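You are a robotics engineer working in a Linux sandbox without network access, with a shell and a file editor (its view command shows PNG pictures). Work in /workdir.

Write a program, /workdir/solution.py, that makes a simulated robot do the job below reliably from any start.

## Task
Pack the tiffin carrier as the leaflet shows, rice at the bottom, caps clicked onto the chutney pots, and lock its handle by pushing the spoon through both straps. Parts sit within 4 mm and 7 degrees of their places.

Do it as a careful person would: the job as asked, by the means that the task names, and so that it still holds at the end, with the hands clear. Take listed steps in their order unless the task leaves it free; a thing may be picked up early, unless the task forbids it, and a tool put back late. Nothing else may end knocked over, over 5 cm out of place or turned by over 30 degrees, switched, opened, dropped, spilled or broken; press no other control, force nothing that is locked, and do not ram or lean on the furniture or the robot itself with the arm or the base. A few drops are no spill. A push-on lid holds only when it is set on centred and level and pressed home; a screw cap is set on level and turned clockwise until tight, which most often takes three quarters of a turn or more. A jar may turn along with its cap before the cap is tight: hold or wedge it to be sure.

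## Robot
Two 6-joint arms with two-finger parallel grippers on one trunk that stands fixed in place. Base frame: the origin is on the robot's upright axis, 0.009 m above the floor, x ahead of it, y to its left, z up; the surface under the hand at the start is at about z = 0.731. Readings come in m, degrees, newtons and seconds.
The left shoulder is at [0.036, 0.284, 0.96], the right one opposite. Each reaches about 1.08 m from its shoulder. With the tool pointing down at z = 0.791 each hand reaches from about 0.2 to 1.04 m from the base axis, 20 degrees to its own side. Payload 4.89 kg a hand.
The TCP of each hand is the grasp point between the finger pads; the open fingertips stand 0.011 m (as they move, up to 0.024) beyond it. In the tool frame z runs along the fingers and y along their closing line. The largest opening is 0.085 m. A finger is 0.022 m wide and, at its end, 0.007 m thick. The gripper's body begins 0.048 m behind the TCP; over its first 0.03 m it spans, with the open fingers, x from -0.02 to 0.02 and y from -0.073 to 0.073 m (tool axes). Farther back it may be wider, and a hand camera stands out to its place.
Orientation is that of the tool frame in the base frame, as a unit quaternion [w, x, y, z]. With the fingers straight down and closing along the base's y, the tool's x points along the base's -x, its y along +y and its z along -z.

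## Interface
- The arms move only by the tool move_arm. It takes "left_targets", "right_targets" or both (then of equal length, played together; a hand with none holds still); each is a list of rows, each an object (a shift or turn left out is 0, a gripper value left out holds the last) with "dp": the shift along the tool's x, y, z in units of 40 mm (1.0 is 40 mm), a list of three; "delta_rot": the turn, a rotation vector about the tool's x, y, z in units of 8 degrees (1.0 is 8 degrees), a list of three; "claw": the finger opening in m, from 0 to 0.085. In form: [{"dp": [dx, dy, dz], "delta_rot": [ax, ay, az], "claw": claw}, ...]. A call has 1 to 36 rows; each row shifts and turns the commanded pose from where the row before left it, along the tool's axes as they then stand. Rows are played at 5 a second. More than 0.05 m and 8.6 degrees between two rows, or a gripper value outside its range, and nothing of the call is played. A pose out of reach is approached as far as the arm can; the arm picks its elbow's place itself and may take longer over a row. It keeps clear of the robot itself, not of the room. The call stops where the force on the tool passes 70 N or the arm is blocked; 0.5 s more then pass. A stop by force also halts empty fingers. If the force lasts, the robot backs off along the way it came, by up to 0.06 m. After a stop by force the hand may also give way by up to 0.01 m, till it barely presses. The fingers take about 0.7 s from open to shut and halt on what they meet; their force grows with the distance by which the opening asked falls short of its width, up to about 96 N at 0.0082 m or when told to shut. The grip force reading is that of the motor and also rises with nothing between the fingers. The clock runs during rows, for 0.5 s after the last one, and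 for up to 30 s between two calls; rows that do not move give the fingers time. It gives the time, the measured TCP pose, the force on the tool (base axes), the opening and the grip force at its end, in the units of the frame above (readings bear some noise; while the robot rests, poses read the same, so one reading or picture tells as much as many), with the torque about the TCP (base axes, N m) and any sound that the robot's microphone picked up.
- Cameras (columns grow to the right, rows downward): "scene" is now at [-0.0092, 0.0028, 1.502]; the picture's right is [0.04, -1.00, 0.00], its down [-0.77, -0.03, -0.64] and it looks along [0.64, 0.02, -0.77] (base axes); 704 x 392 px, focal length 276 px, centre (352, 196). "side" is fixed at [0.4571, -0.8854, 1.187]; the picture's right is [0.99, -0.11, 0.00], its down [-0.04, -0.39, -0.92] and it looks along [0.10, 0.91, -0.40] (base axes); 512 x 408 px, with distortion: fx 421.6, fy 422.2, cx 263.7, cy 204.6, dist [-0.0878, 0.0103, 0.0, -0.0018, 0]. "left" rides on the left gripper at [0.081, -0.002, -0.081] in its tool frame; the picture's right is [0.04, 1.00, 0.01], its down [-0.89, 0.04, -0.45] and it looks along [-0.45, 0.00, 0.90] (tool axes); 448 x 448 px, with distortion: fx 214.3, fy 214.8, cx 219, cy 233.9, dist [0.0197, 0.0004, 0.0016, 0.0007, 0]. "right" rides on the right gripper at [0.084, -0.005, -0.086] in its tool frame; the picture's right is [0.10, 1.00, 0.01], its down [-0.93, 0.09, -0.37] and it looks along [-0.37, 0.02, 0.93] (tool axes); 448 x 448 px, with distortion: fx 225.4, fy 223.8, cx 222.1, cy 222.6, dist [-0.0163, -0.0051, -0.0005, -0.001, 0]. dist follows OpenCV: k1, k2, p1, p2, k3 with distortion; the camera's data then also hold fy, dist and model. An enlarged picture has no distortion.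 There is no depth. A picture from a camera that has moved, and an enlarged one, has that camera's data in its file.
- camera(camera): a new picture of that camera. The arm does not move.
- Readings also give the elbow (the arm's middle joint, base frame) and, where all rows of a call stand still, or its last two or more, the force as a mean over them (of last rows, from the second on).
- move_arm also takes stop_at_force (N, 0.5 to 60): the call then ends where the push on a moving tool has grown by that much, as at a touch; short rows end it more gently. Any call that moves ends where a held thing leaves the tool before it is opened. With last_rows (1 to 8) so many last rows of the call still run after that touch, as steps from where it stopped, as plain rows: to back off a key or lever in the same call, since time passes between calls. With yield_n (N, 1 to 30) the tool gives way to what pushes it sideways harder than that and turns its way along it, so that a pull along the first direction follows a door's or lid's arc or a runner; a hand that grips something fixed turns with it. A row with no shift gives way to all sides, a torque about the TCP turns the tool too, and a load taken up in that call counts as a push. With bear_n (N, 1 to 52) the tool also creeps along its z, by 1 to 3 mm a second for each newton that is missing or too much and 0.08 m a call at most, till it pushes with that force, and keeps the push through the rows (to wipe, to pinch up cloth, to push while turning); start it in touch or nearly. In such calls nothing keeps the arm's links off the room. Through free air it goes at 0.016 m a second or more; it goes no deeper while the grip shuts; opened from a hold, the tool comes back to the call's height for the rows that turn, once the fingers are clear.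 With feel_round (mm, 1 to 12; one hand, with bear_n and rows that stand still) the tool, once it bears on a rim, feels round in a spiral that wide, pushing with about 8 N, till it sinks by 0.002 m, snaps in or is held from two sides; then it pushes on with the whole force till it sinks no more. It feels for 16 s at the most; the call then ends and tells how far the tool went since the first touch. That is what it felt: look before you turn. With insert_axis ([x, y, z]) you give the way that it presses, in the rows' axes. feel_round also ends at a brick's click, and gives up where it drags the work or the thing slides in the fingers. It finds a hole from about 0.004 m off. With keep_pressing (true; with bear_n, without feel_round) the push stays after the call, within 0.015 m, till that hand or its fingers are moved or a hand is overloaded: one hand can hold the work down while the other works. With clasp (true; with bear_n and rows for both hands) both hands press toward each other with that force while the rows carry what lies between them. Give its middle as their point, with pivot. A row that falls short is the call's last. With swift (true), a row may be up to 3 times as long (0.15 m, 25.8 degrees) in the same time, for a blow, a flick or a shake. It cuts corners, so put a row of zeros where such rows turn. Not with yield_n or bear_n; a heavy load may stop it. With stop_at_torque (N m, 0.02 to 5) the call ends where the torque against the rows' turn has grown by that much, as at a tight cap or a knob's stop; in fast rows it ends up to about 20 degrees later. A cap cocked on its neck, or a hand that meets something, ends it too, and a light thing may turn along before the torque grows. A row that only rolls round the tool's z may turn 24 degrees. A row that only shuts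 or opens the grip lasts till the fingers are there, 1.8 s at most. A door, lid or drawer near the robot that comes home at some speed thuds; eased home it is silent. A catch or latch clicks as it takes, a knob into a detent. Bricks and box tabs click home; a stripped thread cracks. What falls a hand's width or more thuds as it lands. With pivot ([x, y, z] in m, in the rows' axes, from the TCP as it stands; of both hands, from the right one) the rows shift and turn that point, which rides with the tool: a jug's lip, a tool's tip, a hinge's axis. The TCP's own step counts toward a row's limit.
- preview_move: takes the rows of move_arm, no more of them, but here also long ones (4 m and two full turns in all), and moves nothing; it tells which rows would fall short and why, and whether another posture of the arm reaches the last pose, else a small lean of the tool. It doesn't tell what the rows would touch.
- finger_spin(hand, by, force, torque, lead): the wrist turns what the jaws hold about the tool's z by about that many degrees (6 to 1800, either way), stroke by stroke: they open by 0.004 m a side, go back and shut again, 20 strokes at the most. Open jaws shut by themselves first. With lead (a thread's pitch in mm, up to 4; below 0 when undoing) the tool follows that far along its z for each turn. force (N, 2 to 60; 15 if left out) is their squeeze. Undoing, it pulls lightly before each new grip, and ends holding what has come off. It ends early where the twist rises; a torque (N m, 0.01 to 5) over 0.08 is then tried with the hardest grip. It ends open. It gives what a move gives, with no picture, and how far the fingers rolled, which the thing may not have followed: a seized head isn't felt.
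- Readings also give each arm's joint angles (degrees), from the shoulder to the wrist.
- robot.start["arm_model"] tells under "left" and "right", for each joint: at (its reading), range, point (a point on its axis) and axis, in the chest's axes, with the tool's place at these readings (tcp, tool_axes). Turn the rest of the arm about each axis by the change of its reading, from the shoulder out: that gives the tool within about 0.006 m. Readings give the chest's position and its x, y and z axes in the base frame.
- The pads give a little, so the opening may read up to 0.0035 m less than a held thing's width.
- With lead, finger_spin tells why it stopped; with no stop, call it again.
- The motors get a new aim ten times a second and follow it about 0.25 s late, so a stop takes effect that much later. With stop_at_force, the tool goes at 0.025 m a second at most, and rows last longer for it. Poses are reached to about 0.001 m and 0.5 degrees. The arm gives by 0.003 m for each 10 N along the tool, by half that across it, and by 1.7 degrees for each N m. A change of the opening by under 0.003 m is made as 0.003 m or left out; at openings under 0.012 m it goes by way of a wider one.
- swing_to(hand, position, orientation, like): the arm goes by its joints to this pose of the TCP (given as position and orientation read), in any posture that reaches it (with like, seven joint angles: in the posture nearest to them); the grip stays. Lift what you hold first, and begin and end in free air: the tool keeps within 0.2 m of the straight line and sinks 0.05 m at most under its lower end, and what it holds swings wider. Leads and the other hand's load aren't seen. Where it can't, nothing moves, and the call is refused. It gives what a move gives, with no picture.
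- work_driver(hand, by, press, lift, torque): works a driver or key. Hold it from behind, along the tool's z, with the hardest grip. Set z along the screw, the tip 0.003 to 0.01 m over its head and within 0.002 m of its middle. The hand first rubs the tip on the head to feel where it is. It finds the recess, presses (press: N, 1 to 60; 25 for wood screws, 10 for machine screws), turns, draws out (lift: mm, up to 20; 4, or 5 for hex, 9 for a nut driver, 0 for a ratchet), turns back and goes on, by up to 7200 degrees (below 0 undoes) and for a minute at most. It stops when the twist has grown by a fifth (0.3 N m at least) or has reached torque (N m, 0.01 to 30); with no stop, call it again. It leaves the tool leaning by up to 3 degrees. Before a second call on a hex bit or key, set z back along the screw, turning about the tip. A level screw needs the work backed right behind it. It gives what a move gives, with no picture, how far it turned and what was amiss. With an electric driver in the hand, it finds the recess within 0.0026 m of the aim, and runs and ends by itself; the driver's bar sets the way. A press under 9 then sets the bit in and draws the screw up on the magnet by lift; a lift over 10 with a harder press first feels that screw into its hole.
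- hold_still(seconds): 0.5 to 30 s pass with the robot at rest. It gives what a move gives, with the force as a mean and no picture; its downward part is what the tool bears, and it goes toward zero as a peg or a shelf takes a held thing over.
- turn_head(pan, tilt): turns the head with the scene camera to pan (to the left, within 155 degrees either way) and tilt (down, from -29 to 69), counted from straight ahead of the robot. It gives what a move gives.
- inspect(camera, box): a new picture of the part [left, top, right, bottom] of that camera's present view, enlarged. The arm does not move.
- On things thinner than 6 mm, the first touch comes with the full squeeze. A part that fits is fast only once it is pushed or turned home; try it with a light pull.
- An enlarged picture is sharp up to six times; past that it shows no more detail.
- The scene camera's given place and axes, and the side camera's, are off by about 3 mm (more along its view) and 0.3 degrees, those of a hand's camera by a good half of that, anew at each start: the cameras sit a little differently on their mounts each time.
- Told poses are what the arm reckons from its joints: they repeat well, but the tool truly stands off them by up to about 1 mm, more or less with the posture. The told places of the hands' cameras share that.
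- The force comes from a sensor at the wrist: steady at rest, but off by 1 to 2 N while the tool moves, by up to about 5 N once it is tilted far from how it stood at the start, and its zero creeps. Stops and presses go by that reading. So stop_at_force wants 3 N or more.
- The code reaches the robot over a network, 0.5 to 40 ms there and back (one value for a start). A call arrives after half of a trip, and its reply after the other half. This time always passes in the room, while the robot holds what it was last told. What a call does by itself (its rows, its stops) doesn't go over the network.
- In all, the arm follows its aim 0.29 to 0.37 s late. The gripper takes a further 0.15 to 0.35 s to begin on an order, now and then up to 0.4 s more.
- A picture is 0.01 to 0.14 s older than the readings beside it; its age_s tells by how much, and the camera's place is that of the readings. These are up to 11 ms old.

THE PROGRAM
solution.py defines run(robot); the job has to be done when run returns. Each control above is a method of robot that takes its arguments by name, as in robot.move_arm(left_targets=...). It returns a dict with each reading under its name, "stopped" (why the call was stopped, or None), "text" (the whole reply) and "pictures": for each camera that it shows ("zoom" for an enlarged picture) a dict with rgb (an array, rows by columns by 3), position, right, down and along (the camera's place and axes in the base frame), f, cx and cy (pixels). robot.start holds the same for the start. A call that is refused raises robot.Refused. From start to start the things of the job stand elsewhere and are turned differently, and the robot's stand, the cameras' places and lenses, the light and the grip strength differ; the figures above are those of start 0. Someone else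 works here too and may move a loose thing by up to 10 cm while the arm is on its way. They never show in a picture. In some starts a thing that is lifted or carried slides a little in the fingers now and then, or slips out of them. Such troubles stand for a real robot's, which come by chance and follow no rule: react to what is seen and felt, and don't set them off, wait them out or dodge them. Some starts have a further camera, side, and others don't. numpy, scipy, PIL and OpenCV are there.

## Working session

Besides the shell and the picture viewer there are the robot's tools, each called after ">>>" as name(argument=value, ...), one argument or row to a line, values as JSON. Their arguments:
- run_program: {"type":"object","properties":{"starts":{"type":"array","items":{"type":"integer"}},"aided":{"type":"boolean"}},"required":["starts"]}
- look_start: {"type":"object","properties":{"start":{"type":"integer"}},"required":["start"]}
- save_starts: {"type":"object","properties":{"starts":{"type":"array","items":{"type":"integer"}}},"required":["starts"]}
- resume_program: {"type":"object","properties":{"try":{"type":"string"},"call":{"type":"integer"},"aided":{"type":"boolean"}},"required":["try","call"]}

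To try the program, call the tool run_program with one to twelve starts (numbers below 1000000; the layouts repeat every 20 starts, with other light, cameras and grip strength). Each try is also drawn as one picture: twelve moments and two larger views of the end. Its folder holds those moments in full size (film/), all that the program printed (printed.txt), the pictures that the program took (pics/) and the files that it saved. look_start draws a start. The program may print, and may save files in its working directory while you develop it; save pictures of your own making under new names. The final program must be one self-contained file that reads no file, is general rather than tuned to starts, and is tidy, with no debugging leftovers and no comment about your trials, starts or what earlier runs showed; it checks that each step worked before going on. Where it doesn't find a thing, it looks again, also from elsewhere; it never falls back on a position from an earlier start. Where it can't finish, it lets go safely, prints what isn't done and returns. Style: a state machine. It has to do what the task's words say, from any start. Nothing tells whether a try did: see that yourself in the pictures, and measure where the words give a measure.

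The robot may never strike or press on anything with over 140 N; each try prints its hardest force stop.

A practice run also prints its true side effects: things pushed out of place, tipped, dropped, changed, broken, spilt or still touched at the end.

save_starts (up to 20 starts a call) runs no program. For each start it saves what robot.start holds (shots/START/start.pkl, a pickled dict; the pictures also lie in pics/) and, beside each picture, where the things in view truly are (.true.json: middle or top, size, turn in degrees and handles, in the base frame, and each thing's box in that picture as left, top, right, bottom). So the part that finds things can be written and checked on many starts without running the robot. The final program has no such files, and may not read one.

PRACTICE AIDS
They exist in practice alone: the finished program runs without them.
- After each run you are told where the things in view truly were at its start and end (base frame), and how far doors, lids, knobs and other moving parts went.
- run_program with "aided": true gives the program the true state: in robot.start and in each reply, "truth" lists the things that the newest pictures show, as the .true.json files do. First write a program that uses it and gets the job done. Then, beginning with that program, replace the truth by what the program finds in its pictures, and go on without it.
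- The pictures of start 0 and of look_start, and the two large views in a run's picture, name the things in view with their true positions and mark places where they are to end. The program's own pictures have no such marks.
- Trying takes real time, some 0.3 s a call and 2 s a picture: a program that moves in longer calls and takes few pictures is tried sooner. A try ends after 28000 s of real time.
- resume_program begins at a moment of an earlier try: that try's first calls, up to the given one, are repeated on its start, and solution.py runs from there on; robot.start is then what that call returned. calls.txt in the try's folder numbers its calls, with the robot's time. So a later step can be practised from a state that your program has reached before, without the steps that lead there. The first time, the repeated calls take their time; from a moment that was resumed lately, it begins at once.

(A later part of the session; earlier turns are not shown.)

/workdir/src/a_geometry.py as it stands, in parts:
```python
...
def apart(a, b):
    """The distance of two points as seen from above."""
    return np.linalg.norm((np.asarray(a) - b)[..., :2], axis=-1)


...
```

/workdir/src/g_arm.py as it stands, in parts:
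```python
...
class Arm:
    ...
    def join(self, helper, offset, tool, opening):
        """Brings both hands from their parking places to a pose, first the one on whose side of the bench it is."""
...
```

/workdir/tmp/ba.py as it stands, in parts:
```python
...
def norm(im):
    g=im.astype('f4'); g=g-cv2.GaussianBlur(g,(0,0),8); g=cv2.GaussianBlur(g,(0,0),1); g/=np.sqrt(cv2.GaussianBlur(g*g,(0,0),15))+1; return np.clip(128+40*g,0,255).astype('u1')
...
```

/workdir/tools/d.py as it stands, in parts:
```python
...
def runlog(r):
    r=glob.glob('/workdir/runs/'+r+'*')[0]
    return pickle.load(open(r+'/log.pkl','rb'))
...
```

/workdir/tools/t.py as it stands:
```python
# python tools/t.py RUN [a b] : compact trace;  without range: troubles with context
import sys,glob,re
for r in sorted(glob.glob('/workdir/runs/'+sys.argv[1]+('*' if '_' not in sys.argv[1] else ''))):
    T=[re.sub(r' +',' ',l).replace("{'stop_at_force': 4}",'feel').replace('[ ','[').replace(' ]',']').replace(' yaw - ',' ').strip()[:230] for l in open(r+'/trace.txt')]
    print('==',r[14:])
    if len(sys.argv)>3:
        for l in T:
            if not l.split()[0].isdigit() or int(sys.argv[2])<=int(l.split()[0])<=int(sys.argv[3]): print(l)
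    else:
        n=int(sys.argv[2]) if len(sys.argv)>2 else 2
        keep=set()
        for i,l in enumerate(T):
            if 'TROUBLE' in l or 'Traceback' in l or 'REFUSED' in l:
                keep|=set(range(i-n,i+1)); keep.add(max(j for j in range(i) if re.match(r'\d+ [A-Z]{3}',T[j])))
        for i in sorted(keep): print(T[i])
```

>>> run_program(
  starts=[140,141,142,143,144,145,146,147,148,149,120,104],
  aided=true,
)

```text
start 140: the program ran to its end; ended at 2051 s after 1146 calls; force stops 0; side effects: none; picture: runs/049_start140/film.png
truly, at the start (base frame, m): lemon rice tin middle [0.543, 0.198, 0.765], turned 90.0 degrees; quartered tiffin tin middle [0.547, -0.186, 0.765], turned 28.0 degrees; green lined tiffin tin middle [0.72, 0.208, 0.765], turned 128.0 degrees; small idli middle [0.508, -0.338, 0.753], turned -135.0 degrees; small idli middle [0.495, 0.426, 0.742], turned -145.0 degrees; small idli middle [0.628, 0.366, 0.753], turned -174.0 degrees; small idli middle [0.793, 0.386, 0.745], turned 46.0 degrees; chutney pot middle [0.681, 0.393, 0.756], turned 78.0 degrees; laddu middle [0.62, 0.147, 0.758], turned 24.0 degrees; chutney pot middle [0.681, -0.282, 0.756], turned -163.0 degrees; laddu middle [0.646, -0.072, 0.758], turned -7.0 degrees; tiffin lid middle [0.711, -0.173, 0.751], turned -32.0 degrees; tiffin carrier handle middle [0.578, 0.012, 0.77], turned -68.0 degrees; long locking spoon middle [0.511, 0.02, 0.755], turned -88.0 degrees; blue pot cap middle [0.616, -0.292, 0.748], turned 21.0 degrees; blue pot cap middle [0.802, -0.325, 0.744], turned -15.0 degrees
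truly, at the end (base frame, m): lemon rice tin middle [0.7, 0.032, 0.769], turned 95.0 degrees; quartered tiffin tin middle [0.7, 0.03, 0.812], turned 95.0 degrees; green lined tiffin tin middle [0.698, 0.031, 0.855], turned 95.0 degrees; small idli middle [0.678, 0.001, 0.804], turned -123.0 degrees; small idli middle [0.724, 0.06, 0.804], turned -171.0 degrees; small idli middle [0.729, 0.006, 0.804], turned -96.0 degrees; small idli middle [0.673, 0.055, 0.804], turned 5.0 degrees; chutney pot middle [0.665, 0.029, 0.849], turned 143.0 degrees; laddu middle [0.703, -0.007, 0.852], turned 14.0 degrees; chutney pot middle [0.729, 0.033, 0.849], turned -84.0 degrees; laddu middle [0.696, 0.07, 0.852], turned 72.0 degrees; tiffin lid middle [0.699, 0.031, 0.883], turned -13.0 degrees; tiffin carrier handle middle [0.699, 0.032, 0.92], turned 95.0 degrees; long locking spoon middle [0.7, 0.016, 0.898], turned -86.0 degrees; blue pot cap middle [0.729, 0.033, 0.862], turned 14.0 degrees; blue pot cap middle [0.665, 0.029, 0.862], turned -2.0 degrees
rice tin: it doesn't go into its place
rice tin: it doesn't go into its place
rice tin: it doesn't go into its place
rice tin: it was set aside for a better grip
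rice tin: it doesn't go into its place
rice tin: it doesn't go into its place
rice tin: it was set aside for a better grip
idli 2: it has moved
The tiffin carrier is packed and locked.
real 2463 s, cpu 97 s, calls 1147

start 141: the program ran to its end; ended at 1229 s after 671 calls; force stops 0; side effects: none; picture: runs/049_start141/film.png
truly, at the start (base frame, m): lemon rice tin middle [0.649, 0.208, 0.783], turned -71.0 degrees; quartered tiffin tin middle [0.457, 0.22, 0.783], turned -168.0 degrees; green lined tiffin tin middle [0.485, -0.179, 0.783], turned 122.0 degrees; small idli middle [0.61, -0.339, 0.77], turned -23.0 degrees; small idli middle [0.508, 0.427, 0.758], turned -28.0 degrees; small idli middle [0.425, 0.417, 0.761], turned 83.0 degrees; small idli middle [0.656, 0.356, 0.77], turned -153.0 degrees; chutney pot middle [0.426, -0.288, 0.773], turned 44.0 degrees; laddu middle [0.459, 0.322, 0.775], turned 148.0 degrees; chutney pot middle [0.406, 0.328, 0.773], turned -51.0 degrees; laddu middle [0.55, -0.11, 0.775], turned 137.0 degrees; tiffin lid middle [0.648, -0.151, 0.768], turned -67.0 degrees; tiffin carrier handle middle [0.503, 0.027, 0.787], turned 101.0 degrees; long locking spoon middle [0.434, 0.004, 0.772], turned -87.0 degrees; blue pot cap middle [0.526, -0.343, 0.764], turned 69.0 degrees; blue pot cap middle [0.76, -0.3, 0.759], turned 165.0 degrees
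truly, at the end (base frame, m): lemon rice tin middle [0.627, 0.016, 0.787], turned -87.0 degrees; quartered tiffin tin middle [0.628, 0.017, 0.831], turned -88.0 degrees; green lined tiffin tin middle [0.628, 0.016, 0.876], turned 93.0 degrees; small idli middle [0.654, -0.007, 0.823], turned -98.0 degrees; small idli middle [0.6, 0.044, 0.823], turned 20.0 degrees; small idli middle [0.6, -0.01, 0.823], turned -145.0 degrees; small idli middle [0.655, 0.045, 0.823], turned -135.0 degrees; chutney pot middle [0.662, 0.017, 0.87], turned 121.0 degrees; laddu middle [0.63, -0.025, 0.873], turned 137.0 degrees; chutney pot middle [0.596, 0.014, 0.87], turned -64.0 degrees; laddu middle [0.625, 0.058, 0.873], turned -132.0 degrees; tiffin lid middle [0.628, 0.016, 0.906], turned -34.0 degrees; tiffin carrier handle middle [0.627, 0.017, 0.944], turned 92.0 degrees; long locking spoon middle [0.628, -0.001, 0.921], turned -88.0 degrees; blue pot cap middle [0.662, 0.017, 0.884], turned 71.0 degrees; blue pot cap middle [0.596, 0.014, 0.884], turned 166.0 degrees
pot 2: it has moved
The tiffin carrier is packed and locked.
real 1103 s, cpu 67 s, calls 672

start 142: the program ran to its end; ended at 1286 s after 728 calls; force stops 0; side effects: none; picture: runs/049_start142/film.png
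truly, at the start (base frame, m): lemon rice tin middle [0.495, 0.153, 0.768], turned 82.0 degrees; quartered tiffin tin middle [0.475, -0.233, 0.768], turned 64.0 degrees; green lined tiffin tin middle [0.668, 0.16, 0.768], turned 144.0 degrees; small idli middle [0.442, 0.345, 0.756], turned -31.0 degrees; small idli middle [0.527, 0.361, 0.75], turned -15.0 degrees; small idli middle [0.635, 0.369, 0.745], turned -146.0 degrees; small idli middle [0.727, 0.318, 0.756], turned 69.0 degrees; chutney pot middle [0.439, -0.348, 0.759], turned 17.0 degrees; laddu middle [0.58, 0.091, 0.761], turned 0.0 degrees; chutney pot middle [0.579, -0.336, 0.759], turned -58.0 degrees; laddu middle [0.573, -0.129, 0.761], turned -75.0 degrees; tiffin lid middle [0.642, -0.212, 0.754], turned -21.0 degrees; tiffin carrier handle middle [0.517, -0.04, 0.772], turned 105.0 degrees; long locking spoon middle [0.45, -0.019, 0.758], turned -93.0 degrees; blue pot cap middle [0.52, -0.345, 0.751], turned 137.0 degrees; blue pot cap middle [0.774, -0.371, 0.739], turned -42.0 degrees
truly, at the end (base frame, m): lemon rice tin middle [0.634, -0.029, 0.772], turned 87.0 degrees; quartered tiffin tin middle [0.634, -0.029, 0.815], turned 86.0 degrees; green lined tiffin tin middle [0.634, -0.03, 0.858], turned 86.0 degrees; small idli middle [0.659, -0.005, 0.806], turned -71.0 degrees; small idli middle [0.606, -0.053, 0.806], turned 165.0 degrees; small idli middle [0.656, -0.055, 0.806], turned -107.0 degrees; small idli middle [0.61, 0.0, 0.806], turned 179.0 degrees; chutney pot middle [0.667, -0.033, 0.852], turned 134.0 degrees; laddu middle [0.631, -0.068, 0.854], turned -18.0 degrees; chutney pot middle [0.603, -0.029, 0.852], turned -86.0 degrees; laddu middle [0.635, 0.01,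 0.854], turned -78.0 degrees; tiffin lid middle [0.633, -0.03, 0.886], turned -10.0 degrees; tiffin carrier handle middle [0.633, -0.031, 0.922], turned 86.0 degrees; long locking spoon middle [0.632, -0.044, 0.9], turned -93.0 degrees; blue pot cap middle [0.603, -0.029, 0.865], turned -57.0 degrees; blue pot cap middle [0.667, -0.033, 0.865], turned -29.0 degrees
handle: it has turned in the fingers
handle: it has turned in the fingers
handle: the right arm did not get where it was sent
handle: it was set aside for a better grip
The tiffin carrier is packed and locked.
real 1224 s, cpu 72 s, calls 729

start 143: the program ran to its end; ended at 1474 s after 776 calls; force stops 0; side effects: none; picture: runs/049_start143/film.png
truly, at the start (base frame, m): lemon rice tin middle [0.48, 0.201, 0.774], turned -151.0 degrees; quartered tiffin tin middle [0.641, 0.242, 0.774], turned -109.0 degrees; green lined tiffin tin middle [0.511, -0.198, 0.774], turned 35.0 degrees; small idli middle [0.659, -0.3, 0.761], turned 7.0 degrees; small idli middle [0.469, 0.42, 0.749], turned 98.0 degrees; small idli middle [0.584, 0.422, 0.754], turned 77.0 degrees; small idli middle [0.723, 0.388, 0.753], turned 38.0 degrees; chutney pot middle [0.461, -0.324, 0.764], turned 85.0 degrees; laddu middle [0.56, 0.111, 0.766], turned 169.0 degrees; chutney pot middle [0.406, 0.358, 0.764], turned 147.0 degrees; laddu middle [0.397, 0.034, 0.755], turned -111.0 degrees; tiffin lid middle [0.673, -0.174, 0.759], turned 82.0 degrees; tiffin carrier handle middle [0.508, 0.005, 0.778], turned -89.0 degrees; long locking spoon middle [0.462, 0.012, 0.763], turned -87.0 degrees; blue pot cap middle [0.574, -0.293, 0.756], turned 33.0 degrees; blue pot cap middle [0.797, -0.379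, 0.744], turned -91.0 degrees
truly, at the end (base frame, m): lemon rice tin middle [0.646, 0.032, 0.777], turned -83.0 degrees; quartered tiffin tin middle [0.647, 0.033, 0.821], turned -84.0 degrees; green lined tiffin tin middle [0.646, 0.033, 0.864], turned 96.0 degrees; small idli middle [0.67, 0.063, 0.812], turned -77.0 degrees; small idli middle [0.675, 0.012, 0.812], turned 140.0 degrees; small idli middle [0.618, 0.057, 0.812], turned 163.0 degrees; small idli middle [0.625, 0.002, 0.812], turned 76.0 degrees; chutney pot middle [0.679, 0.036, 0.859], turned 33.0 degrees; laddu middle [0.643, 0.072, 0.861], turned -49.0 degrees; chutney pot middle [0.613, 0.029, 0.859], turned 33.0 degrees; laddu middle [0.651, -0.007, 0.861], turned -13.0 degrees; tiffin lid middle [0.646, 0.033, 0.893], turned 102.0 degrees; tiffin carrier handle middle [0.646, 0.03, 0.93], turned -84.0 degrees; long locking spoon middle [0.647, 0.014, 0.908], turned -83.0 degrees; blue pot cap middle [0.613, 0.029, 0.872], turned 54.0 degrees; blue pot cap middle [0.679, 0.036, 0.872], turned -69.0 degrees
rice tin: the fingers met something
rice tin: it isn't where it was last seen
rice tin: it was set aside for a better grip
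rice tin: it was set aside for a better grip
lid: it slipped
handle: it slipped
The tiffin carrier is packed and locked.
real 1344 s, cpu 81 s, calls 777

start 144: the program ran to its end; ended at 1205 s after 655 calls; force stops 0; side effects: none; picture: runs/049_start144/film.png
truly, at the start (base frame, m): lemon rice tin middle [0.57, 0.215, 0.777], turned -141.0 degrees; quartered tiffin tin middle [0.521, -0.196, 0.777], turned -20.0 degrees; green lined tiffin tin middle [0.747, 0.207, 0.777], turned -19.0 degrees; small idli middle [0.509, 0.352, 0.764], turned 118.0 degrees; small idli middle [0.636, 0.412, 0.757], turned 74.0 degrees; small idli middle [0.705, 0.381, 0.764], turned -6.0 degrees; small idli middle [0.821, 0.31, 0.764], turned -93.0 degrees; chutney pot middle [0.466, -0.305, 0.767], turned -5.0 degrees; laddu middle [0.584, 0.323, 0.769], turned 13.0 degrees; chutney pot middle [0.626, -0.362, 0.767], turned 163.0 degrees; laddu middle [0.614, -0.069, 0.769], turned -96.0 degrees; tiffin lid middle [0.687, -0.224, 0.762], turned -166.0 degrees; tiffin carrier handle middle [0.566, -0.007, 0.781], turned 74.0 degrees; long locking spoon middle [0.506, 0.026, 0.767], turned -91.0 degrees; blue pot cap middle [0.547, -0.303, 0.759], turned -21.0 degrees; blue pot cap middle [0.706, -0.359, 0.759], turned -122.0 degrees
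truly, at the end (base frame, m): lemon rice tin middle [0.698, 0.004, 0.781], turned -95.0 degrees; quartered tiffin tin middle [0.697, 0.005, 0.825], turned -95.0 degrees; green lined tiffin tin middle [0.698, 0.005, 0.869], turned -95.0 degrees; small idli middle [0.72, -0.021, 0.816], turned 149.0 degrees; small idli middle [0.666, -0.017, 0.816], turned -114.0 degrees; small idli middle [0.726, 0.031, 0.816], turned -74.0 degrees; small idli middle [0.672, 0.035, 0.816], turned 8.0 degrees; chutney pot middle [0.732, 0.003, 0.863], turned 111.0 degrees; laddu middle [0.695, -0.036, 0.866], turned -8.0 degrees; chutney pot middle [0.666, 0.009, 0.863], turned -111.0 degrees; laddu middle [0.701, 0.045, 0.866], turned -12.0 degrees; tiffin lid middle [0.698, 0.005, 0.899], turned -171.0 degrees; tiffin carrier handle middle [0.697, 0.003, 0.936], turned 85.0 degrees; long locking spoon middle [0.696, -0.014, 0.913], turned -94.0 degrees; blue pot cap middle [0.666, 0.009, 0.877], turned 35.0 degrees; blue pot cap middle [0.732, 0.003, 0.877], turned -66.0 degrees
The tiffin carrier is packed and locked.
real 1056 s, cpu 66 s, calls 656

start 145: the program ran to its end; ended at 1229 s after 689 calls; force stops 0; side effects: none; picture: runs/049_start145/film.png
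truly, at the start (base frame, m): lemon rice tin middle [0.478, -0.23, 0.771], turned -167.0 degrees; quartered tiffin tin middle [0.69, 0.156, 0.771], turned -160.0 degrees; green lined tiffin tin middle [0.521, 0.187, 0.771], turned 151.0 degrees; small idli middle [0.46, 0.279, 0.758], turned -97.0 degrees; small idli middle [0.581, 0.378, 0.748], turned -90.0 degrees; small idli middle [0.65, 0.372, 0.747], turned 112.0 degrees; small idli middle [0.797, 0.289, 0.752], turned -108.0 degrees; chutney pot middle [0.434, -0.382, 0.761], turned 151.0 degrees; laddu middle [0.582, 0.078, 0.763], turned -25.0 degrees; chutney pot middle [0.593, -0.386, 0.761], turned 23.0 degrees; laddu middle [0.554, -0.15, 0.763], turned -151.0 degrees; tiffin lid middle [0.639, -0.237, 0.756], turned -1.0 degrees; tiffin carrier handle middle [0.509, -0.052, 0.775], turned 80.0 degrees; long locking spoon middle [0.464, -0.021, 0.761], turned -96.0 degrees; blue pot cap middle [0.5, -0.341, 0.753], turned -93.0 degrees; blue pot cap middle [0.766, -0.412, 0.741], turned -167.0 degrees
truly, at the end (base frame, m): lemon rice tin middle [0.653, -0.036, 0.775], turned -95.0 degrees; quartered tiffin tin middle [0.653, -0.036, 0.819], turned -94.0 degrees; green lined tiffin tin middle [0.652, -0.037, 0.863], turned 85.0 degrees; small idli middle [0.675, -0.064, 0.81], turned -67.0 degrees; small idli middle [0.627, -0.008, 0.81], turned -53.0 degrees; small idli middle [0.682, -0.011, 0.81], turned 62.0 degrees; small idli middle [0.625, -0.061, 0.81], turned 157.0 degrees; chutney pot middle [0.62, -0.033, 0.857], turned -138.0 degrees; laddu middle [0.656, 0.002, 0.86], turned 136.0 degrees; chutney pot middle [0.684, -0.038, 0.857], turned 139.0 degrees; laddu middle [0.649, -0.074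, 0.86], turned -67.0 degrees; tiffin lid middle [0.653, -0.036, 0.892], turned 9.0 degrees; tiffin carrier handle middle [0.653, -0.036, 0.929], turned 85.0 degrees; long locking spoon middle [0.652, -0.053, 0.907], turned -96.0 degrees; blue pot cap middle [0.62, -0.033, 0.87], turned -83.0 degrees; blue pot cap middle [0.684, -0.038, 0.87], turned 158.0 degrees
The tiffin carrier is packed and locked.
real 1101 s, cpu 74 s, calls 690

start 146: the program ran to its end; ended at 1263 s after 676 calls; force stops 0; side effects: none; picture: runs/049_start146/film.png
truly, at the start (base frame, m): lemon rice tin middle [0.552, -0.161, 0.781], turned 86.0 degrees; quartered tiffin tin middle [0.733, 0.249, 0.781], turned -160.0 degrees; green lined tiffin tin middle [0.558, 0.243, 0.781], turned -35.0 degrees; small idli middle [0.63, 0.431, 0.759], turned 143.0 degrees; small idli middle [0.483, 0.35, 0.768], turned -149.0 degrees; small idli middle [0.787, 0.368, 0.768], turned -2.0 degrees; small idli middle [0.772, 0.436, 0.756], turned 101.0 degrees; chutney pot middle [0.516, -0.282, 0.771], turned 149.0 degrees; laddu middle [0.659, 0.115, 0.773], turned -91.0 degrees; chutney pot middle [0.695, -0.337, 0.771], turned 130.0 degrees; laddu middle [0.621, -0.072, 0.773], turned -172.0 degrees; tiffin lid middle [0.711, -0.177, 0.766], turned 114.0 degrees; tiffin carrier handle middle [0.591, 0.045, 0.785], turned 90.0 degrees; long locking spoon middle [0.516, 0.028, 0.77], turned -88.0 degrees; blue pot cap middle [0.589, -0.282, 0.763], turned 75.0 degrees; blue pot cap middle [0.896, -0.221, 0.751], turned 75.0 degrees
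truly, at the end (base frame, m): lemon rice tin middle [0.71, 0.027, 0.785], turned 90.0 degrees; quartered tiffin tin middle [0.712, 0.027, 0.829], turned -90.0 degrees; green lined tiffin tin middle [0.71, 0.027, 0.873], turned -90.0 degrees; small idli middle [0.684, 0.002, 0.82], turned -52.0 degrees; small idli middle [0.737, 0.003, 0.82], turned -97.0 degrees; small idli middle [0.739, 0.055, 0.82], turned -3.0 degrees; small idli middle [0.685, 0.055, 0.82], turned 142.0 degrees; chutney pot middle [0.743, 0.027, 0.867], turned 119.0 degrees; laddu middle [0.71, -0.012, 0.87], turned -118.0 degrees; chutney pot middle [0.677, 0.027, 0.867], turned -153.0 degrees; laddu middle [0.71, 0.068, 0.87], turned 170.0 degrees; tiffin lid middle [0.711, 0.026, 0.902], turned 129.0 degrees; tiffin carrier handle middle [0.71, 0.025, 0.94], turned 90.0 degrees; long locking spoon middle [0.71, 0.008, 0.917], turned -90.0 degrees; blue pot cap middle [0.677, 0.027, 0.88], turned 166.0 degrees; blue pot cap middle [0.743, 0.027, 0.88], turned 151.0 degrees
The tiffin carrier is packed and locked.
real 1120 s, cpu 69 s, calls 677

start 147: the program ran to its end; ended at 1216 s after 667 calls; force stops 0; side effects: none; picture: runs/049_start147/film.png
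truly, at the start (base frame, m): lemon rice tin middle [0.668, 0.177, 0.772], turned 48.0 degrees; quartered tiffin tin middle [0.538, -0.248, 0.772], turned -88.0 degrees; green lined tiffin tin middle [0.5, 0.172, 0.772], turned 95.0 degrees; small idli middle [0.742, 0.369, 0.758], turned 52.0 degrees; small idli middle [0.607, 0.345, 0.758], turned -39.0 degrees; small idli middle [0.45, 0.336, 0.758], turned -90.0 degrees; small idli middle [0.496, -0.352, 0.758], turned 84.0 degrees; chutney pot middle [0.579, 0.293, 0.761], turned 8.0 degrees; laddu middle [0.584, 0.076, 0.764], turned -22.0 degrees; chutney pot middle [0.708, -0.352, 0.761], turned 81.0 degrees; laddu middle [0.61, -0.113, 0.764], turned 94.0 degrees; tiffin lid middle [0.721, -0.229, 0.756], turned -24.0 degrees; tiffin carrier handle middle [0.534, -0.026, 0.776], turned 109.0 degrees; long locking spoon middle [0.487, -0.035, 0.761], turned -82.0 degrees; blue pot cap middle [0.556, -0.379, 0.753], turned 20.0 degrees; blue pot cap middle [0.876, -0.273, 0.741], turned 13.0 degrees
truly, at the end (base frame, m): lemon rice tin middle [0.681, -0.026, 0.776], turned 91.0 degrees; quartered tiffin tin middle [0.681, -0.026, 0.822], turned -89.0 degrees; green lined tiffin tin middle [0.682, -0.026, 0.867], turned 91.0 degrees; small idli middle [0.707, -0.001, 0.813], turned 32.0 degrees; small idli middle [0.656, -0.053, 0.813], turned 146.0 degrees; small idli middle [0.709, -0.052, 0.813], turned -135.0 degrees; small idli middle [0.656, 0.0, 0.813], turned 47.0 degrees; chutney pot middle [0.648, -0.028, 0.861], turned -81.0 degrees; laddu middle [0.683, 0.015, 0.864], turned 57.0 degrees; chutney pot middle [0.715, -0.026, 0.861], turned 126.0 degrees; laddu middle [0.683, -0.068, 0.864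], turned -41.0 degrees; tiffin lid middle [0.682, -0.026, 0.898], turned -8.0 degrees; tiffin carrier handle middle [0.681, -0.026, 0.937], turned 91.0 degrees; long locking spoon middle [0.682, -0.043, 0.913], turned -89.0 degrees; blue pot cap middle [0.648, -0.028, 0.875], turned 66.0 degrees; blue pot cap middle [0.715, -0.026, 0.875], turned 119.0 degrees
The tiffin carrier is packed and locked.
real 1127 s, cpu 69 s, calls 668

start 148: the program ran to its end; ended at 1251 s after 677 calls; force stops 0; side effects: none; picture: runs/049_start148/film.png
truly, at the start (base frame, m): lemon rice tin middle [0.457, -0.111, 0.78], turned 111.0 degrees; quartered tiffin tin middle [0.419, 0.287, 0.78], turned -82.0 degrees; green lined tiffin tin middle [0.62, 0.332, 0.78], turned 129.0 degrees; small idli middle [0.437, 0.509, 0.756], turned -81.0 degrees; small idli middle [0.5, 0.474, 0.767], turned -115.0 degrees; small idli middle [0.616, 0.515, 0.756], turned -40.0 degrees; small idli middle [0.437, -0.269, 0.767], turned -30.0 degrees; chutney pot middle [0.421, 0.411, 0.77], turned 77.0 degrees; laddu middle [0.554, 0.204, 0.772], turned -47.0 degrees; chutney pot middle [0.625, -0.204, 0.77], turned -133.0 degrees; laddu middle [0.552, 0.009, 0.772], turned -86.0 degrees; tiffin lid middle [0.621, -0.068, 0.765], turned -53.0 degrees; tiffin carrier handle middle [0.471, 0.087, 0.784], turned -83.0 degrees; long locking spoon middle [0.417, 0.097, 0.77], turned -86.0 degrees; blue pot cap middle [0.505, -0.22, 0.762], turned -160.0 degrees; blue pot cap middle [0.69, -0.317, 0.751], turned -21.0 degrees
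truly, at the end (base frame, m): lemon rice tin middle [0.607, 0.113, 0.784], turned 94.0 degrees; quartered tiffin tin middle [0.607, 0.112, 0.827], turned -86.0 degrees; green lined tiffin tin middle [0.607, 0.113, 0.871], turned 93.0 degrees; small idli middle [0.58, 0.136, 0.819], turned 147.0 degrees; small idli middle [0.633, 0.086, 0.819], turned 88.0 degrees; small idli middle [0.583, 0.082, 0.819], turned -82.0 degrees; small idli middle [0.634, 0.139, 0.819], turned -147.0 degrees; chutney pot middle [0.639, 0.116, 0.865], turned 111.0 degrees; laddu middle [0.612, 0.074, 0.867], turned -76.0 degrees; chutney pot middle [0.575, 0.112, 0.865], turned -71.0 degrees; laddu middle [0.605, 0.154, 0.867], turned -83.0 degrees; tiffin lid middle [0.608, 0.113, 0.9], turned -19.0 degrees; tiffin carrier handle middle [0.606, 0.112, 0.936], turned -86.0 degrees; long locking spoon middle [0.607, 0.097, 0.914], turned -86.0 degrees; blue pot cap middle [0.575, 0.112, 0.878], turned -157.0 degrees; blue pot cap middle [0.639, 0.116, 0.878], turned 31.0 degrees
pot 1: it slipped
The tiffin carrier is packed and locked.
real 1072 s, cpu 71 s, calls 678

start 149: the program ran to its end; ended at 1450 s after 779 calls; force stops 0; side effects: none; picture: runs/049_start149/film.png
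truly, at the start (base frame, m): lemon rice tin middle [0.668, 0.2, 0.776], turned -122.0 degrees; quartered tiffin tin middle [0.61, -0.234, 0.776], turned 163.0 degrees; green lined tiffin tin middle [0.831, 0.16, 0.776], turned -172.0 degrees; small idli middle [0.639, 0.365, 0.762], turned 137.0 degrees; small idli middle [0.798, 0.281, 0.762], turned 35.0 degrees; small idli middle [0.751, 0.346, 0.762], turned 59.0 degrees; small idli middle [0.578, -0.34, 0.762], turned -49.0 degrees; chutney pot middle [0.88, 0.331, 0.765], turned 35.0 degrees; laddu middle [0.716, 0.071, 0.768], turned -99.0 degrees; chutney pot middle [0.731, -0.396, 0.765], turned -110.0 degrees; laddu middle [0.707, -0.125, 0.768], turned -119.0 degrees; tiffin lid middle [0.802, -0.258, 0.76], turned 147.0 degrees; tiffin carrier handle middle [0.668, 0.032, 0.78], turned -75.0 degrees; long locking spoon middle [0.601, -0.023, 0.765], turned -94.0 degrees; blue pot cap middle [0.643, -0.39, 0.757], turned 178.0 degrees; blue pot cap middle [0.926, -0.359, 0.745], turned 169.0 degrees
truly, at the end (base frame, m): lemon rice tin middle [0.804, -0.04, 0.78], turned -96.0 degrees; quartered tiffin tin middle [0.804, -0.04, 0.826], turned 84.0 degrees; green lined tiffin tin middle [0.804, -0.041, 0.871], turned -96.0 degrees; small idli middle [0.827, -0.069, 0.817], turned 140.0 degrees; small idli middle [0.835, -0.014, 0.817], turned -29.0 degrees; small idli middle [0.782, -0.011, 0.817], turned 134.0 degrees; small idli middle [0.775, -0.065, 0.817], turned 27.0 degrees; chutney pot middle [0.771, -0.039, 0.865], turned -122.0 degrees; laddu middle [0.801, -0.082, 0.868], turned 151.0 degrees; chutney pot middle [0.838, -0.044, 0.865], turned -176.0 degrees; laddu middle [0.808,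 0.001, 0.868], turned -125.0 degrees; tiffin lid middle [0.804, -0.041, 0.902], turned 156.0 degrees; tiffin carrier handle middle [0.802, -0.04, 0.94], turned -96.0 degrees; long locking spoon middle [0.8, -0.054, 0.917], turned -96.0 degrees; blue pot cap middle [0.771, -0.039, 0.879], turned -67.0 degrees; blue pot cap middle [0.838, -0.044, 0.879], turned 147.0 degrees
quartered tin: it slipped
spoon: it doesn't go through the straps
spoon: it was set aside for a better grip
The tiffin carrier is packed and locked.
real 1370 s, cpu 85 s, calls 780

start 120: the program ran to its end; ended at 1405 s after 745 calls; force stops 0; side effects: none; picture: runs/049_start120/film.png
truly, at the start (base frame, m): lemon rice tin middle [0.543, 0.198, 0.765], turned 90.0 degrees; quartered tiffin tin middle [0.547, -0.186, 0.765], turned 28.0 degrees; green lined tiffin tin middle [0.72, 0.208, 0.765], turned 128.0 degrees; small idli middle [0.508, -0.338, 0.753], turned -135.0 degrees; small idli middle [0.495, 0.426, 0.742], turned -145.0 degrees; small idli middle [0.628, 0.366, 0.753], turned -174.0 degrees; small idli middle [0.794, 0.385, 0.745], turned 48.0 degrees; chutney pot middle [0.681, 0.393, 0.756], turned 78.0 degrees; laddu middle [0.62, 0.147, 0.758], turned 24.0 degrees; chutney pot middle [0.681, -0.282, 0.756], turned -163.0 degrees; laddu middle [0.646, -0.072, 0.758], turned -7.0 degrees; tiffin lid middle [0.711, -0.173, 0.751], turned -32.0 degrees; tiffin carrier handle middle [0.578, 0.012, 0.77], turned -68.0 degrees; long locking spoon middle [0.511, 0.02, 0.755], turned -88.0 degrees; blue pot cap middle [0.616, -0.292, 0.748], turned 21.0 degrees; blue pot cap middle [0.802, -0.325, 0.744], turned -15.0 degrees
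truly, at the end (base frame, m): lemon rice tin middle [0.698, 0.033, 0.769], turned 94.0 degrees; quartered tiffin tin middle [0.698, 0.032, 0.812], turned 94.0 degrees; green lined tiffin tin middle [0.699, 0.033, 0.855], turned 94.0 degrees; small idli middle [0.723, 0.06, 0.804], turned 90.0 degrees; small idli middle [0.724, 0.009, 0.804], turned -98.0 degrees; small idli middle [0.67, 0.056, 0.804], turned -80.0 degrees; small idli middle [0.671, 0.006, 0.804], turned -88.0 degrees; chutney pot middle [0.668, 0.032, 0.849], turned 141.0 degrees; laddu middle [0.7, -0.006, 0.852], turned 12.0 degrees; chutney pot middle [0.73, 0.036, 0.849], turned -82.0 degrees; laddu middle [0.697, 0.07, 0.852], turned -22.0 degrees; tiffin lid middle [0.7, 0.034, 0.883], turned -14.0 degrees; tiffin carrier handle middle [0.698, 0.031, 0.92], turned 94.0 degrees; long locking spoon middle [0.698, 0.013, 0.898], turned -87.0 degrees; blue pot cap middle [0.73, 0.036, 0.862], turned 14.0 degrees; blue pot cap middle [0.668, 0.032, 0.862], turned 20.0 degrees
rice tin: it was set aside for a better grip
rice tin: it has moved
cap 1: it doesn't sit right
cap 2: it doesn't sit right
The tiffin carrier is packed and locked.
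real 1287 s, cpu 78 s, calls 746

start 104: the program ran to its end; ended at 1248 s after 668 calls; force stops 0; side effects: none; picture: runs/049_start104/film.png
truly, at the start (base frame, m): lemon rice tin middle [0.57, 0.215, 0.777], turned -141.0 degrees; quartered tiffin tin middle [0.521, -0.196, 0.777], turned -20.0 degrees; green lined tiffin tin middle [0.747, 0.207, 0.777], turned -19.0 degrees; small idli middle [0.509, 0.352, 0.764], turned 118.0 degrees; small idli middle [0.636, 0.412, 0.757], turned 74.0 degrees; small idli middle [0.705, 0.381, 0.764], turned -6.0 degrees; small idli middle [0.821, 0.31, 0.764], turned -93.0 degrees; chutney pot middle [0.466, -0.305, 0.767], turned -5.0 degrees; laddu middle [0.584, 0.323, 0.769], turned 13.0 degrees; chutney pot middle [0.626, -0.362, 0.767], turned 163.0 degrees; laddu middle [0.614, -0.069, 0.769], turned -96.0 degrees; tiffin lid middle [0.687, -0.224, 0.762], turned -166.0 degrees; tiffin carrier handle middle [0.566, -0.007, 0.781], turned 74.0 degrees; long locking spoon middle [0.506, 0.026, 0.767], turned -91.0 degrees; blue pot cap middle [0.547, -0.303, 0.759], turned -21.0 degrees; blue pot cap middle [0.706, -0.359, 0.759], turned -122.0 degrees
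truly, at the end (base frame, m): lemon rice tin middle [0.698, 0.003, 0.781], turned -96.0 degrees; quartered tiffin tin middle [0.699, 0.004, 0.825], turned -96.0 degrees; green lined tiffin tin middle [0.699, 0.004, 0.869], turned -96.0 degrees; small idli middle [0.721, -0.023, 0.816], turned -165.0 degrees; small idli middle [0.67, -0.021, 0.816], turned 169.0 degrees; small idli middle [0.728, 0.029, 0.816], turned -60.0 degrees; small idli middle [0.675, 0.034, 0.816], turned -55.0 degrees; chutney pot middle [0.732, 0.001, 0.863], turned 109.0 degrees; laddu middle [0.694, -0.037, 0.866], turned -7.0 degrees; chutney pot middle [0.668, 0.007, 0.863], turned -113.0 degrees; laddu middle [0.704, 0.043, 0.866], turned -12.0 degrees; tiffin lid middle [0.699, 0.003, 0.898], turned -158.0 degrees; tiffin carrier handle middle [0.697, 0.003, 0.936], turned 84.0 degrees; long locking spoon middle [0.696, -0.013, 0.913], turned -96.0 degrees; blue pot cap middle [0.668, 0.007, 0.877], turned 33.0 degrees; blue pot cap middle [0.732, 0.001, 0.877], turned -68.0 degrees
The tiffin carrier is packed and locked.
real 1100 s, cpu 66 s, calls 669
```

```bash
cd /workdir && cp -r src tmp/src049; python tools/t.py 049_start140 50 105 | cut -c1-140 | head -90
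```

```text
== 049_start140
53 #2 calibrate frame q 0.69 [695.8 30.9 742.3] d [8.2 1.1 0.9] yaw 92.3 tilt 0.0
55 LOOK rice tin right
60 #3 look rice tin q 0.60 [544. 197.4 744.2] d [1.9 -2.9 1.9] yaw 89.8 tilt 0.0 | err [1. -0.6 2.7] yaw -0.2 tilt* 0
60 #4 look laddu q 0.89 [621.7 146.3 743.6] d [1.1 -2.6 1.3] yaw 0.0 tilt 0.0 | err [1.7 -0.7 1.6] tilt* 0
60 PLAN rice tin
60 cost 0.68 [482.4 197.5 802.5] yaw -90 pitch -0.0 roll 0.0 way [0. 0. 45.] cpu 1.2
60 TAKE rice tin left
65 l claw 13.5 [482.4 197.5 1004.5] F [0.3, 0.5, 0.2] w 13.5 g 0.2
65 r claw 13.5 [605.7 187.9 1005.7] F [1.0, -3.1, -0.6] w 13.5 g 0.0
66 l [482.6 197.2 847.9] F [0.1, 0.7, 0.2] w 13.5 g 0.0
66 r [605.6 188. 849.5] F [0.8, -3.3, -0.5] w 13.5 g 0.0
67 #5 take rice tin q 0.84 [544. 197.7 744.3] d [0. 0.4 0.1] yaw 89.8 tilt 0.0 | err [1. -0.3 2.8] yaw -0.2 tilt* 0
68 l feel [482.5 197.9 834.] F [0.3, 0.6, 0.2] w 13.5 g 0.0
68 r feel [605.5 187.9 835.8] F [0.5, -2.9, -0.5] w 13.5 g 0.1
69 l feel [482. 197.7 802.3] F [0.5, 1.2, 0.0] w 13.5 g 0.1
69 r feel [605.7 188. 804.3] F [0.8, -3.0, -0.6] w 13.5 g 0.0
70 l claw 0.0 [482.6 197.2 802.4] F [2.5, -1.7, 0.0] w 3.5 g 61.3
70 r claw 0.0 [605.4 188.5 804.2] F [-1.3, -0.2, -0.8] w 3.5 g 61.2
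71 l {'stop_at_force': 9} [482.6 197.3 846.8] F [1.6, -3.5, -1.8] w 3.5 g 61.4
71 r {'stop_at_force': 9} [605.1 188. 847.6] F [-0.6, 0.6, -4.4] w 3.5 g 61.1
72 #6 measure_load rice tin q 0.78 [543.8 197.4 788.8] d [0. -0.8 0.5] yaw 89.9 tilt 0.4 | err [-0. -0.7 3.3] yaw -0.1 tilt* 1
73 l [482.4 197.4 1004.5] F [1.5, -2.6, 0.3] w 3.5 g 61.3
73 r [605. 188.5 1005.2] F [-0.3, 1.0, -6.8] w 3.5 g 61.0
73 AIM rice tin
74 l [786.9 -24.9 1006.6] F [2.7, -2.6, -0.1] w 3.5 g 61.2
74 r [909.1 -26.8 1023.6] F [-2.4, 0.3, -5.9] w 3.5 g 60.9
76 l [615.5 -32. 1003.9] F [4.1, -3.5, 1.3] w 3.5 g 60.6
76 r [738.4 -35. 1004.3] F [-2.0, 0.8, -7.1] w 3.2 g 61.2
78 #7 measure_load rice tin q 0.75 [676.9 -32.6 943.6] d [-0.2 -1.7 -2.7] yaw 94.8 tilt 1.3 | err [-0.1 -0.1 3.1] yaw -0.2 tilt* 2
78 #8 remeasure frame q 0.50 [695.3 30.7 742.3] d [-0.5 -0.2 0.] yaw 92.0 tilt 0.0
78 cost 0.70 [633.9 32.9 805.9] yaw -91 pitch 0.5 roll 0.0 way [0. 0. 178.2] cpu 0.5
78 PLACE rice tin
79 l [633. 32.2 1006.] F [2.6, -3.8, -0.5] w 2.7 g 59.8
79 r [755.8 22.2 1007.5] F [-1.9, 0.8, -5.9] w 3.5 g 60.9
80 l [633.4 32.2 984.4] F [3.3, -4.1, -0.5] w 2.7 g 60.1
80 r [756.3 22.2 985.6] F [-1.9, 1.0, -5.7] w 3.5 g 61.1
81 l feel [634. 33.4 984.] F [3.9, -3.5, -0.3] w 2.7 g 60.3
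81 r feel [756.9 27. 985.3] F [-2.4, 0.6, -5.9] w 3.5 g 60.9
82 #9 measure_load rice tin q 0.74 [695.2 30.4 924.4] d [-0.1 -0.6 0.8] yaw 94.7 tilt 0.2 | err [-0.8 -0.6 3.9] yaw -0.3 tilt* 2
83 l [634.4 36.3 984.5] F [3.3, -3.3, -0.1] w 2.7 g 59.7
83 r [756.9 24.3 986.] F [-1.9, 1.0, -5.9] w 3.5 g 61.1
84 l feel [634.6 36.3 934.] F [4.9, -3.6, 0.7] w 2.7 g 60.7
84 r feel [757.1 24.3 935.2] F [-3.5, 0.5, -5.9] w 3.5 g 61.1
85 l feel [634.6 36.5 884.1] F [4.2, -2.3, -0.2] w 2.7 g 60.3
85 r feel [757.3 24.9 885.] F [-3.2, -0.1, -5.3] w 3.5 g 61.4
86 l feel [634.1 36.3 834.] F [3.4, -3.9, -0.3] w 2.7 g 60.5
86 r feel [756.8 24.4 834.9] F [-2.1, 1.2, -5.7] w 3.5 g 60.8
87 l feel [634.1 36.4 811.2] F [2.1, -2.0, 0.1] w 2.7 g 60.4 TOUCH
87 r feel [757.2 24.5 811.3] F [-1.1, -1.0, -5.7] w 3.2 g 60.6 TOUCH
88 l feel [633.9 36.6 810.9] F [2.8, -2.0, -0.2] w 2.7 g 60.2 TOUCH
88 r feel [757. 25.4 810.1] F [-1.0, -0.7, -5.1] w 3.2 g 60.7 TOUCH
89 l [634.4 36.3 814.4] F [1.4, -1.9, 0.3] w 2.7 g 60.4
89 r [757.3 24.5 815.] F [-0.5, -0.7, -7.0] w 3.2 g 59.9
90 #10 measure_load rice tin q 0.70 [695.6 31.4 754.2] d [0.1 0.9 -0.7] yaw 92.5 tilt 0.5 | err [-1.4 -0.8 3.7] yaw -0.5 tilt* 2
91 l [634.4 37.1 814.5] F [1.8, -2.6, 0.8] w 2.7 g 60.4
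91 r [757.3 25.7 815.4] F [-0.9, -0.7, -7.4] w 3.2 g 60.7
92 l feel [634.7 38. 811.1] F [1.3, -1.4, 0.4] w 2.7 g 59.8 TOUCH
92 r feel [757.3 26. 810.7] F [0.1, -1.2, -6.0] w 3.2 g 60.3 TOUCH
93 l feel [634.3 38.4 810.9] F [1.7, -1.6, 0.1] w 2.7 g 60.3 TOUCH
93 r feel [757. 26.2 810.5] F [-0.2, -1.3, -4.9] w 3.2 g 60.8 TOUCH
94 l [634.9 37.7 814.4] F [0.8, -1.9, 0.7] w 2.7 g 60.2
94 r [757.3 25.6 814.7] F [-0.1, -0.1, -7.1] w 3.2 g 60.4
95 #11 measure_load rice tin q 0.64 [695.7 32.4 753.9] d [-0.1 -0.1 0.1] yaw 92.4 tilt 0.3 | err [-1.2 -0.6 3.4] yaw -0.6 tilt* 2
96 l [633.3 36.5 814.] F [0.0, -1.8, 0.8] w 2.7 g 60.1
96 r [755.8 24.2 815.7] F [0.9, -0.6, -6.9] w 3.2 g 61.0
97 l feel [633.2 36. 810.7] F [-1.4, -1.8, 1.2] w 2.7 g 59.7 TOUCH
97 r feel [755.9 24. 811.1] F [2.6, -0.9, -6.3] w 3.2 g 60.4 TOUCH
98 l feel [633.4 36.8 810.9] F [1.0, -1.9, -0.2] w 2.7 g 60.3 TOUCH
98 r feel [755.9 24.4 810.4] F [0.0, -0.2, -5.5] w 3.2 g 61.2 TOUCH
99 l [632.5 36.8 813.9] F [0.6, -2.9, 0.4] w 2.7 g 59.9
99 r [755.2 24.2 814.9] F [0.7, 0.0, -6.5] w 3.2 g 61.0
100 #12 measure_load rice tin q 0.69 [693.7 31.3 753.9] d [-0. -0.1 0.] yaw 92.2 tilt 0.2 | err [-0.4 -0.7 3.4] yaw -0.8 tilt* 2
101 l [633.8 35.5 814.1] F [0.9, -2.9, -0.5] w 2.7 g 60.0
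101 r [756.6 23. 814.8] F [-0.1, 0.2, -5.6] w 3.2 g 60.9
102 l feel [634.4 34.9 810.8] F [-0.5, -0.9, 0.1] w 2.7 g 60.1 TOUCH
102 r feel [757. 22.6 811.] F [0.1, -1.3, -6.2] w 3.2 g 60.9 TOUCH
103 l feel [634.5 34.8 810.8] F [0.2, -0.4, 0.7] w 2.7 g 60.5 TOUCH
103 r feel [757. 22.3 810.1] F [0.5, -1.5, -5.2] w 3.2 g 61.0 TOUCH
104 l [633.9 35.5 814.1] F [-1.2, -2.4, 0.4] w 2.7 g 60.5
104 r [756.7 23. 815.1] F [1.7, -0.6, -7.1] w 3.2 g 60.7
105 #13 measure_load rice tin q 0.66 [695. 30. 754.2] d [0. 0.1 0.2] yaw 92.3 tilt 0.1 | err [-1. -0. 3.7] yaw -0.7 tilt* 2
```

```bash
cd /workdir && for r in runs/049_*; do echo -n "${r:14} "; grep -E "#[01] calibrate" $r/trace.txt | sed 's/  */ /g; s/.*tin q/q/; s/\[.*tilt 0.0//; s/yaw - tilt. 0//' | tr '\n' ' '; grep -E "take .* tin" $r/trace.txt | sed 's/.*err \[//; s/\].*//' | awk '{printf "%s ", $3}'; echo; done
```

```text
104 q 0.92  s 1.0287 | err [0.1 0.3 0.1]  q 0.80  s 1.0312 | err [-0. 0.7 -0.7]  -0.3 -0.5 -0.2 
120 q 0.94  s 0.9994 | err [0.6 0.4 0.2]  q 0.70  s 0.9916 | err [ 0.7 0.3 -0. ]  1.7 1.2 1.2 1.1 -1.3 
140 q 0.82  s 1.0090 | err [ 0.9 -0.3 -0.3]  q 0.78  s 1.0011 | err [ 0.9 0.3 -0. ]  2.8 2.5 2.6 -0.2 0.3 
141 q 0.75  s 1.0448 | err [-0.7 0.1 -0.5]  q 0.93  s 1.0465 | err [-1.3 -0.3 -1.2]  -1.4 -0.7 -0.8 
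142 q 0.93  s 0.9987 | err [ 0.5 0.2 -0.4]  q 0.71  s 1.0038 | err [-0.1 0.9 -0.2]  -0.7 1.2 1.5 
143 q 0.90  s 1.0188 | err [ 0.6 -0.5 -0.6]  q 0.90  s 1.0192 | err [ 0.2 -0.4 -1. ]  -0.1 -0.5 0.2 0.2 0.2 -0.3 
144 q 0.90  s 1.0275 | err [0.6 0.3 0.3]  q 0.82  s 1.0267 | err [ 0.7 0.8 -0.2]  -0.1 -0.7 -0.9 
145 q 0.95  s 1.0285 | err [-0.7 -0.3 -0.5]  q 0.90  s 1.0260 | err [ 1. 0.3 -0.1]  -0.6 0.3 0. 
146 q 0.86  s 1.0379 | err [ 0.1 -0.1 -0.7]  q 0.92  s 1.0315 | err [-0. 0.6 -1. ]  -1.2 1.5 0.9 
147 q 0.91  s 1.0697 | err [ 0.9 -0.1 -1.2]  q 0.79  s 1.0700 | err [ 0.3 0.4 -0.7]  -0.4 -0.1 -1.2 
148 q 0.78  s 1.0156 | err [ 0.5 -0. -1.2]  q 0.92  s 1.0147 | err [ 0.3 -0.1 -0.8]  -0.4 -0.9 -0.6 
149 q 0.86  s 1.0705 | err [-0.3 0.2 -0.7]  q 0.73  s 1.0705 | err [-0.4 0.1 -1.1]  -0.1 -0.4 -0.2 -0.3 
```

```bash
cd /workdir && cat > tools/drift.py <<'E'
# python tools/drift.py RUN : when the stack moved (truth)
import sys; sys.path.insert(0,'/workdir/tools')
from d import *
for r in sorted(glob.glob('/workdir/runs/'+sys.argv[1]+'*')):
    L=runlog(r[14:]); F=[f for f in L[1] if f['kind']=='frame'][0]; c=F['pose'][0][:2]; last={}; out=[]; fin={}
    for i,(n,kw,q) in enumerate(L[0]):
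        for t in (q.get('truth') or []) if q.get('pictures') else []:
            p=1000*np.array(t['centre'])
            if ' tin' in t['name'] and apart(p,np.r_[c,0])<30 and p[2]<F['pose'][0][2]+F['scale']*(27+43*('quart' in t['name'])+86*('green' in t['name']))+3:
                k=t['name'][0]; d=p[:2]-c; fin[k]=d
                if k not in last or np.linalg.norm(d-last[k])>2.1: out.append('%s@%d(%.0f,%.0f)'%(k,i,*d)); last[k]=d
    print(r[14:17],r[23:],' '.join(out))
E
python tools/drift.py 049
```

```text
049 104 l@96(0,-0) q@144(1,1) g@333(1,-0)
049 120 l@138(1,3) q@181(1,2) g@374(2,2)
049 140 l@473(-1,1) l@478(0,-2) l@488(4,-1) l@493(5,1) q@595(3,-1) g@803(4,1) g@966(2,0)
049 141 l@96(-0,-0) q@137(1,-0) g@318(2,-0)
049 142 l@95(1,1) q@141(-0,-1) g@322(-0,1) l@637(3,2) q@637(3,1) g@637(3,1)
049 143 l@173(1,2) q@207(1,2) g@387(2,3) q@425(3,3)
049 144 l@95(-0,-1) q@142(-0,0) g@324(-0,1)
049 145 l@93(1,1) q@135(1,0) g@334(-0,0)
049 146 l@94(0,-1) q@137(0,1) q@214(2,0) g@325(0,0)
049 147 l@97(0,0) q@139(0,-1) g@329(1,0)
049 148 l@95(-0,-0) q@142(2,-0) l@329(3,-0) g@329(3,-0)
049 149 l@95(0,-1) q@146(0,-1) g@315(0,-1) l@679(1,1) q@679(1,1) g@700(1,1)
```

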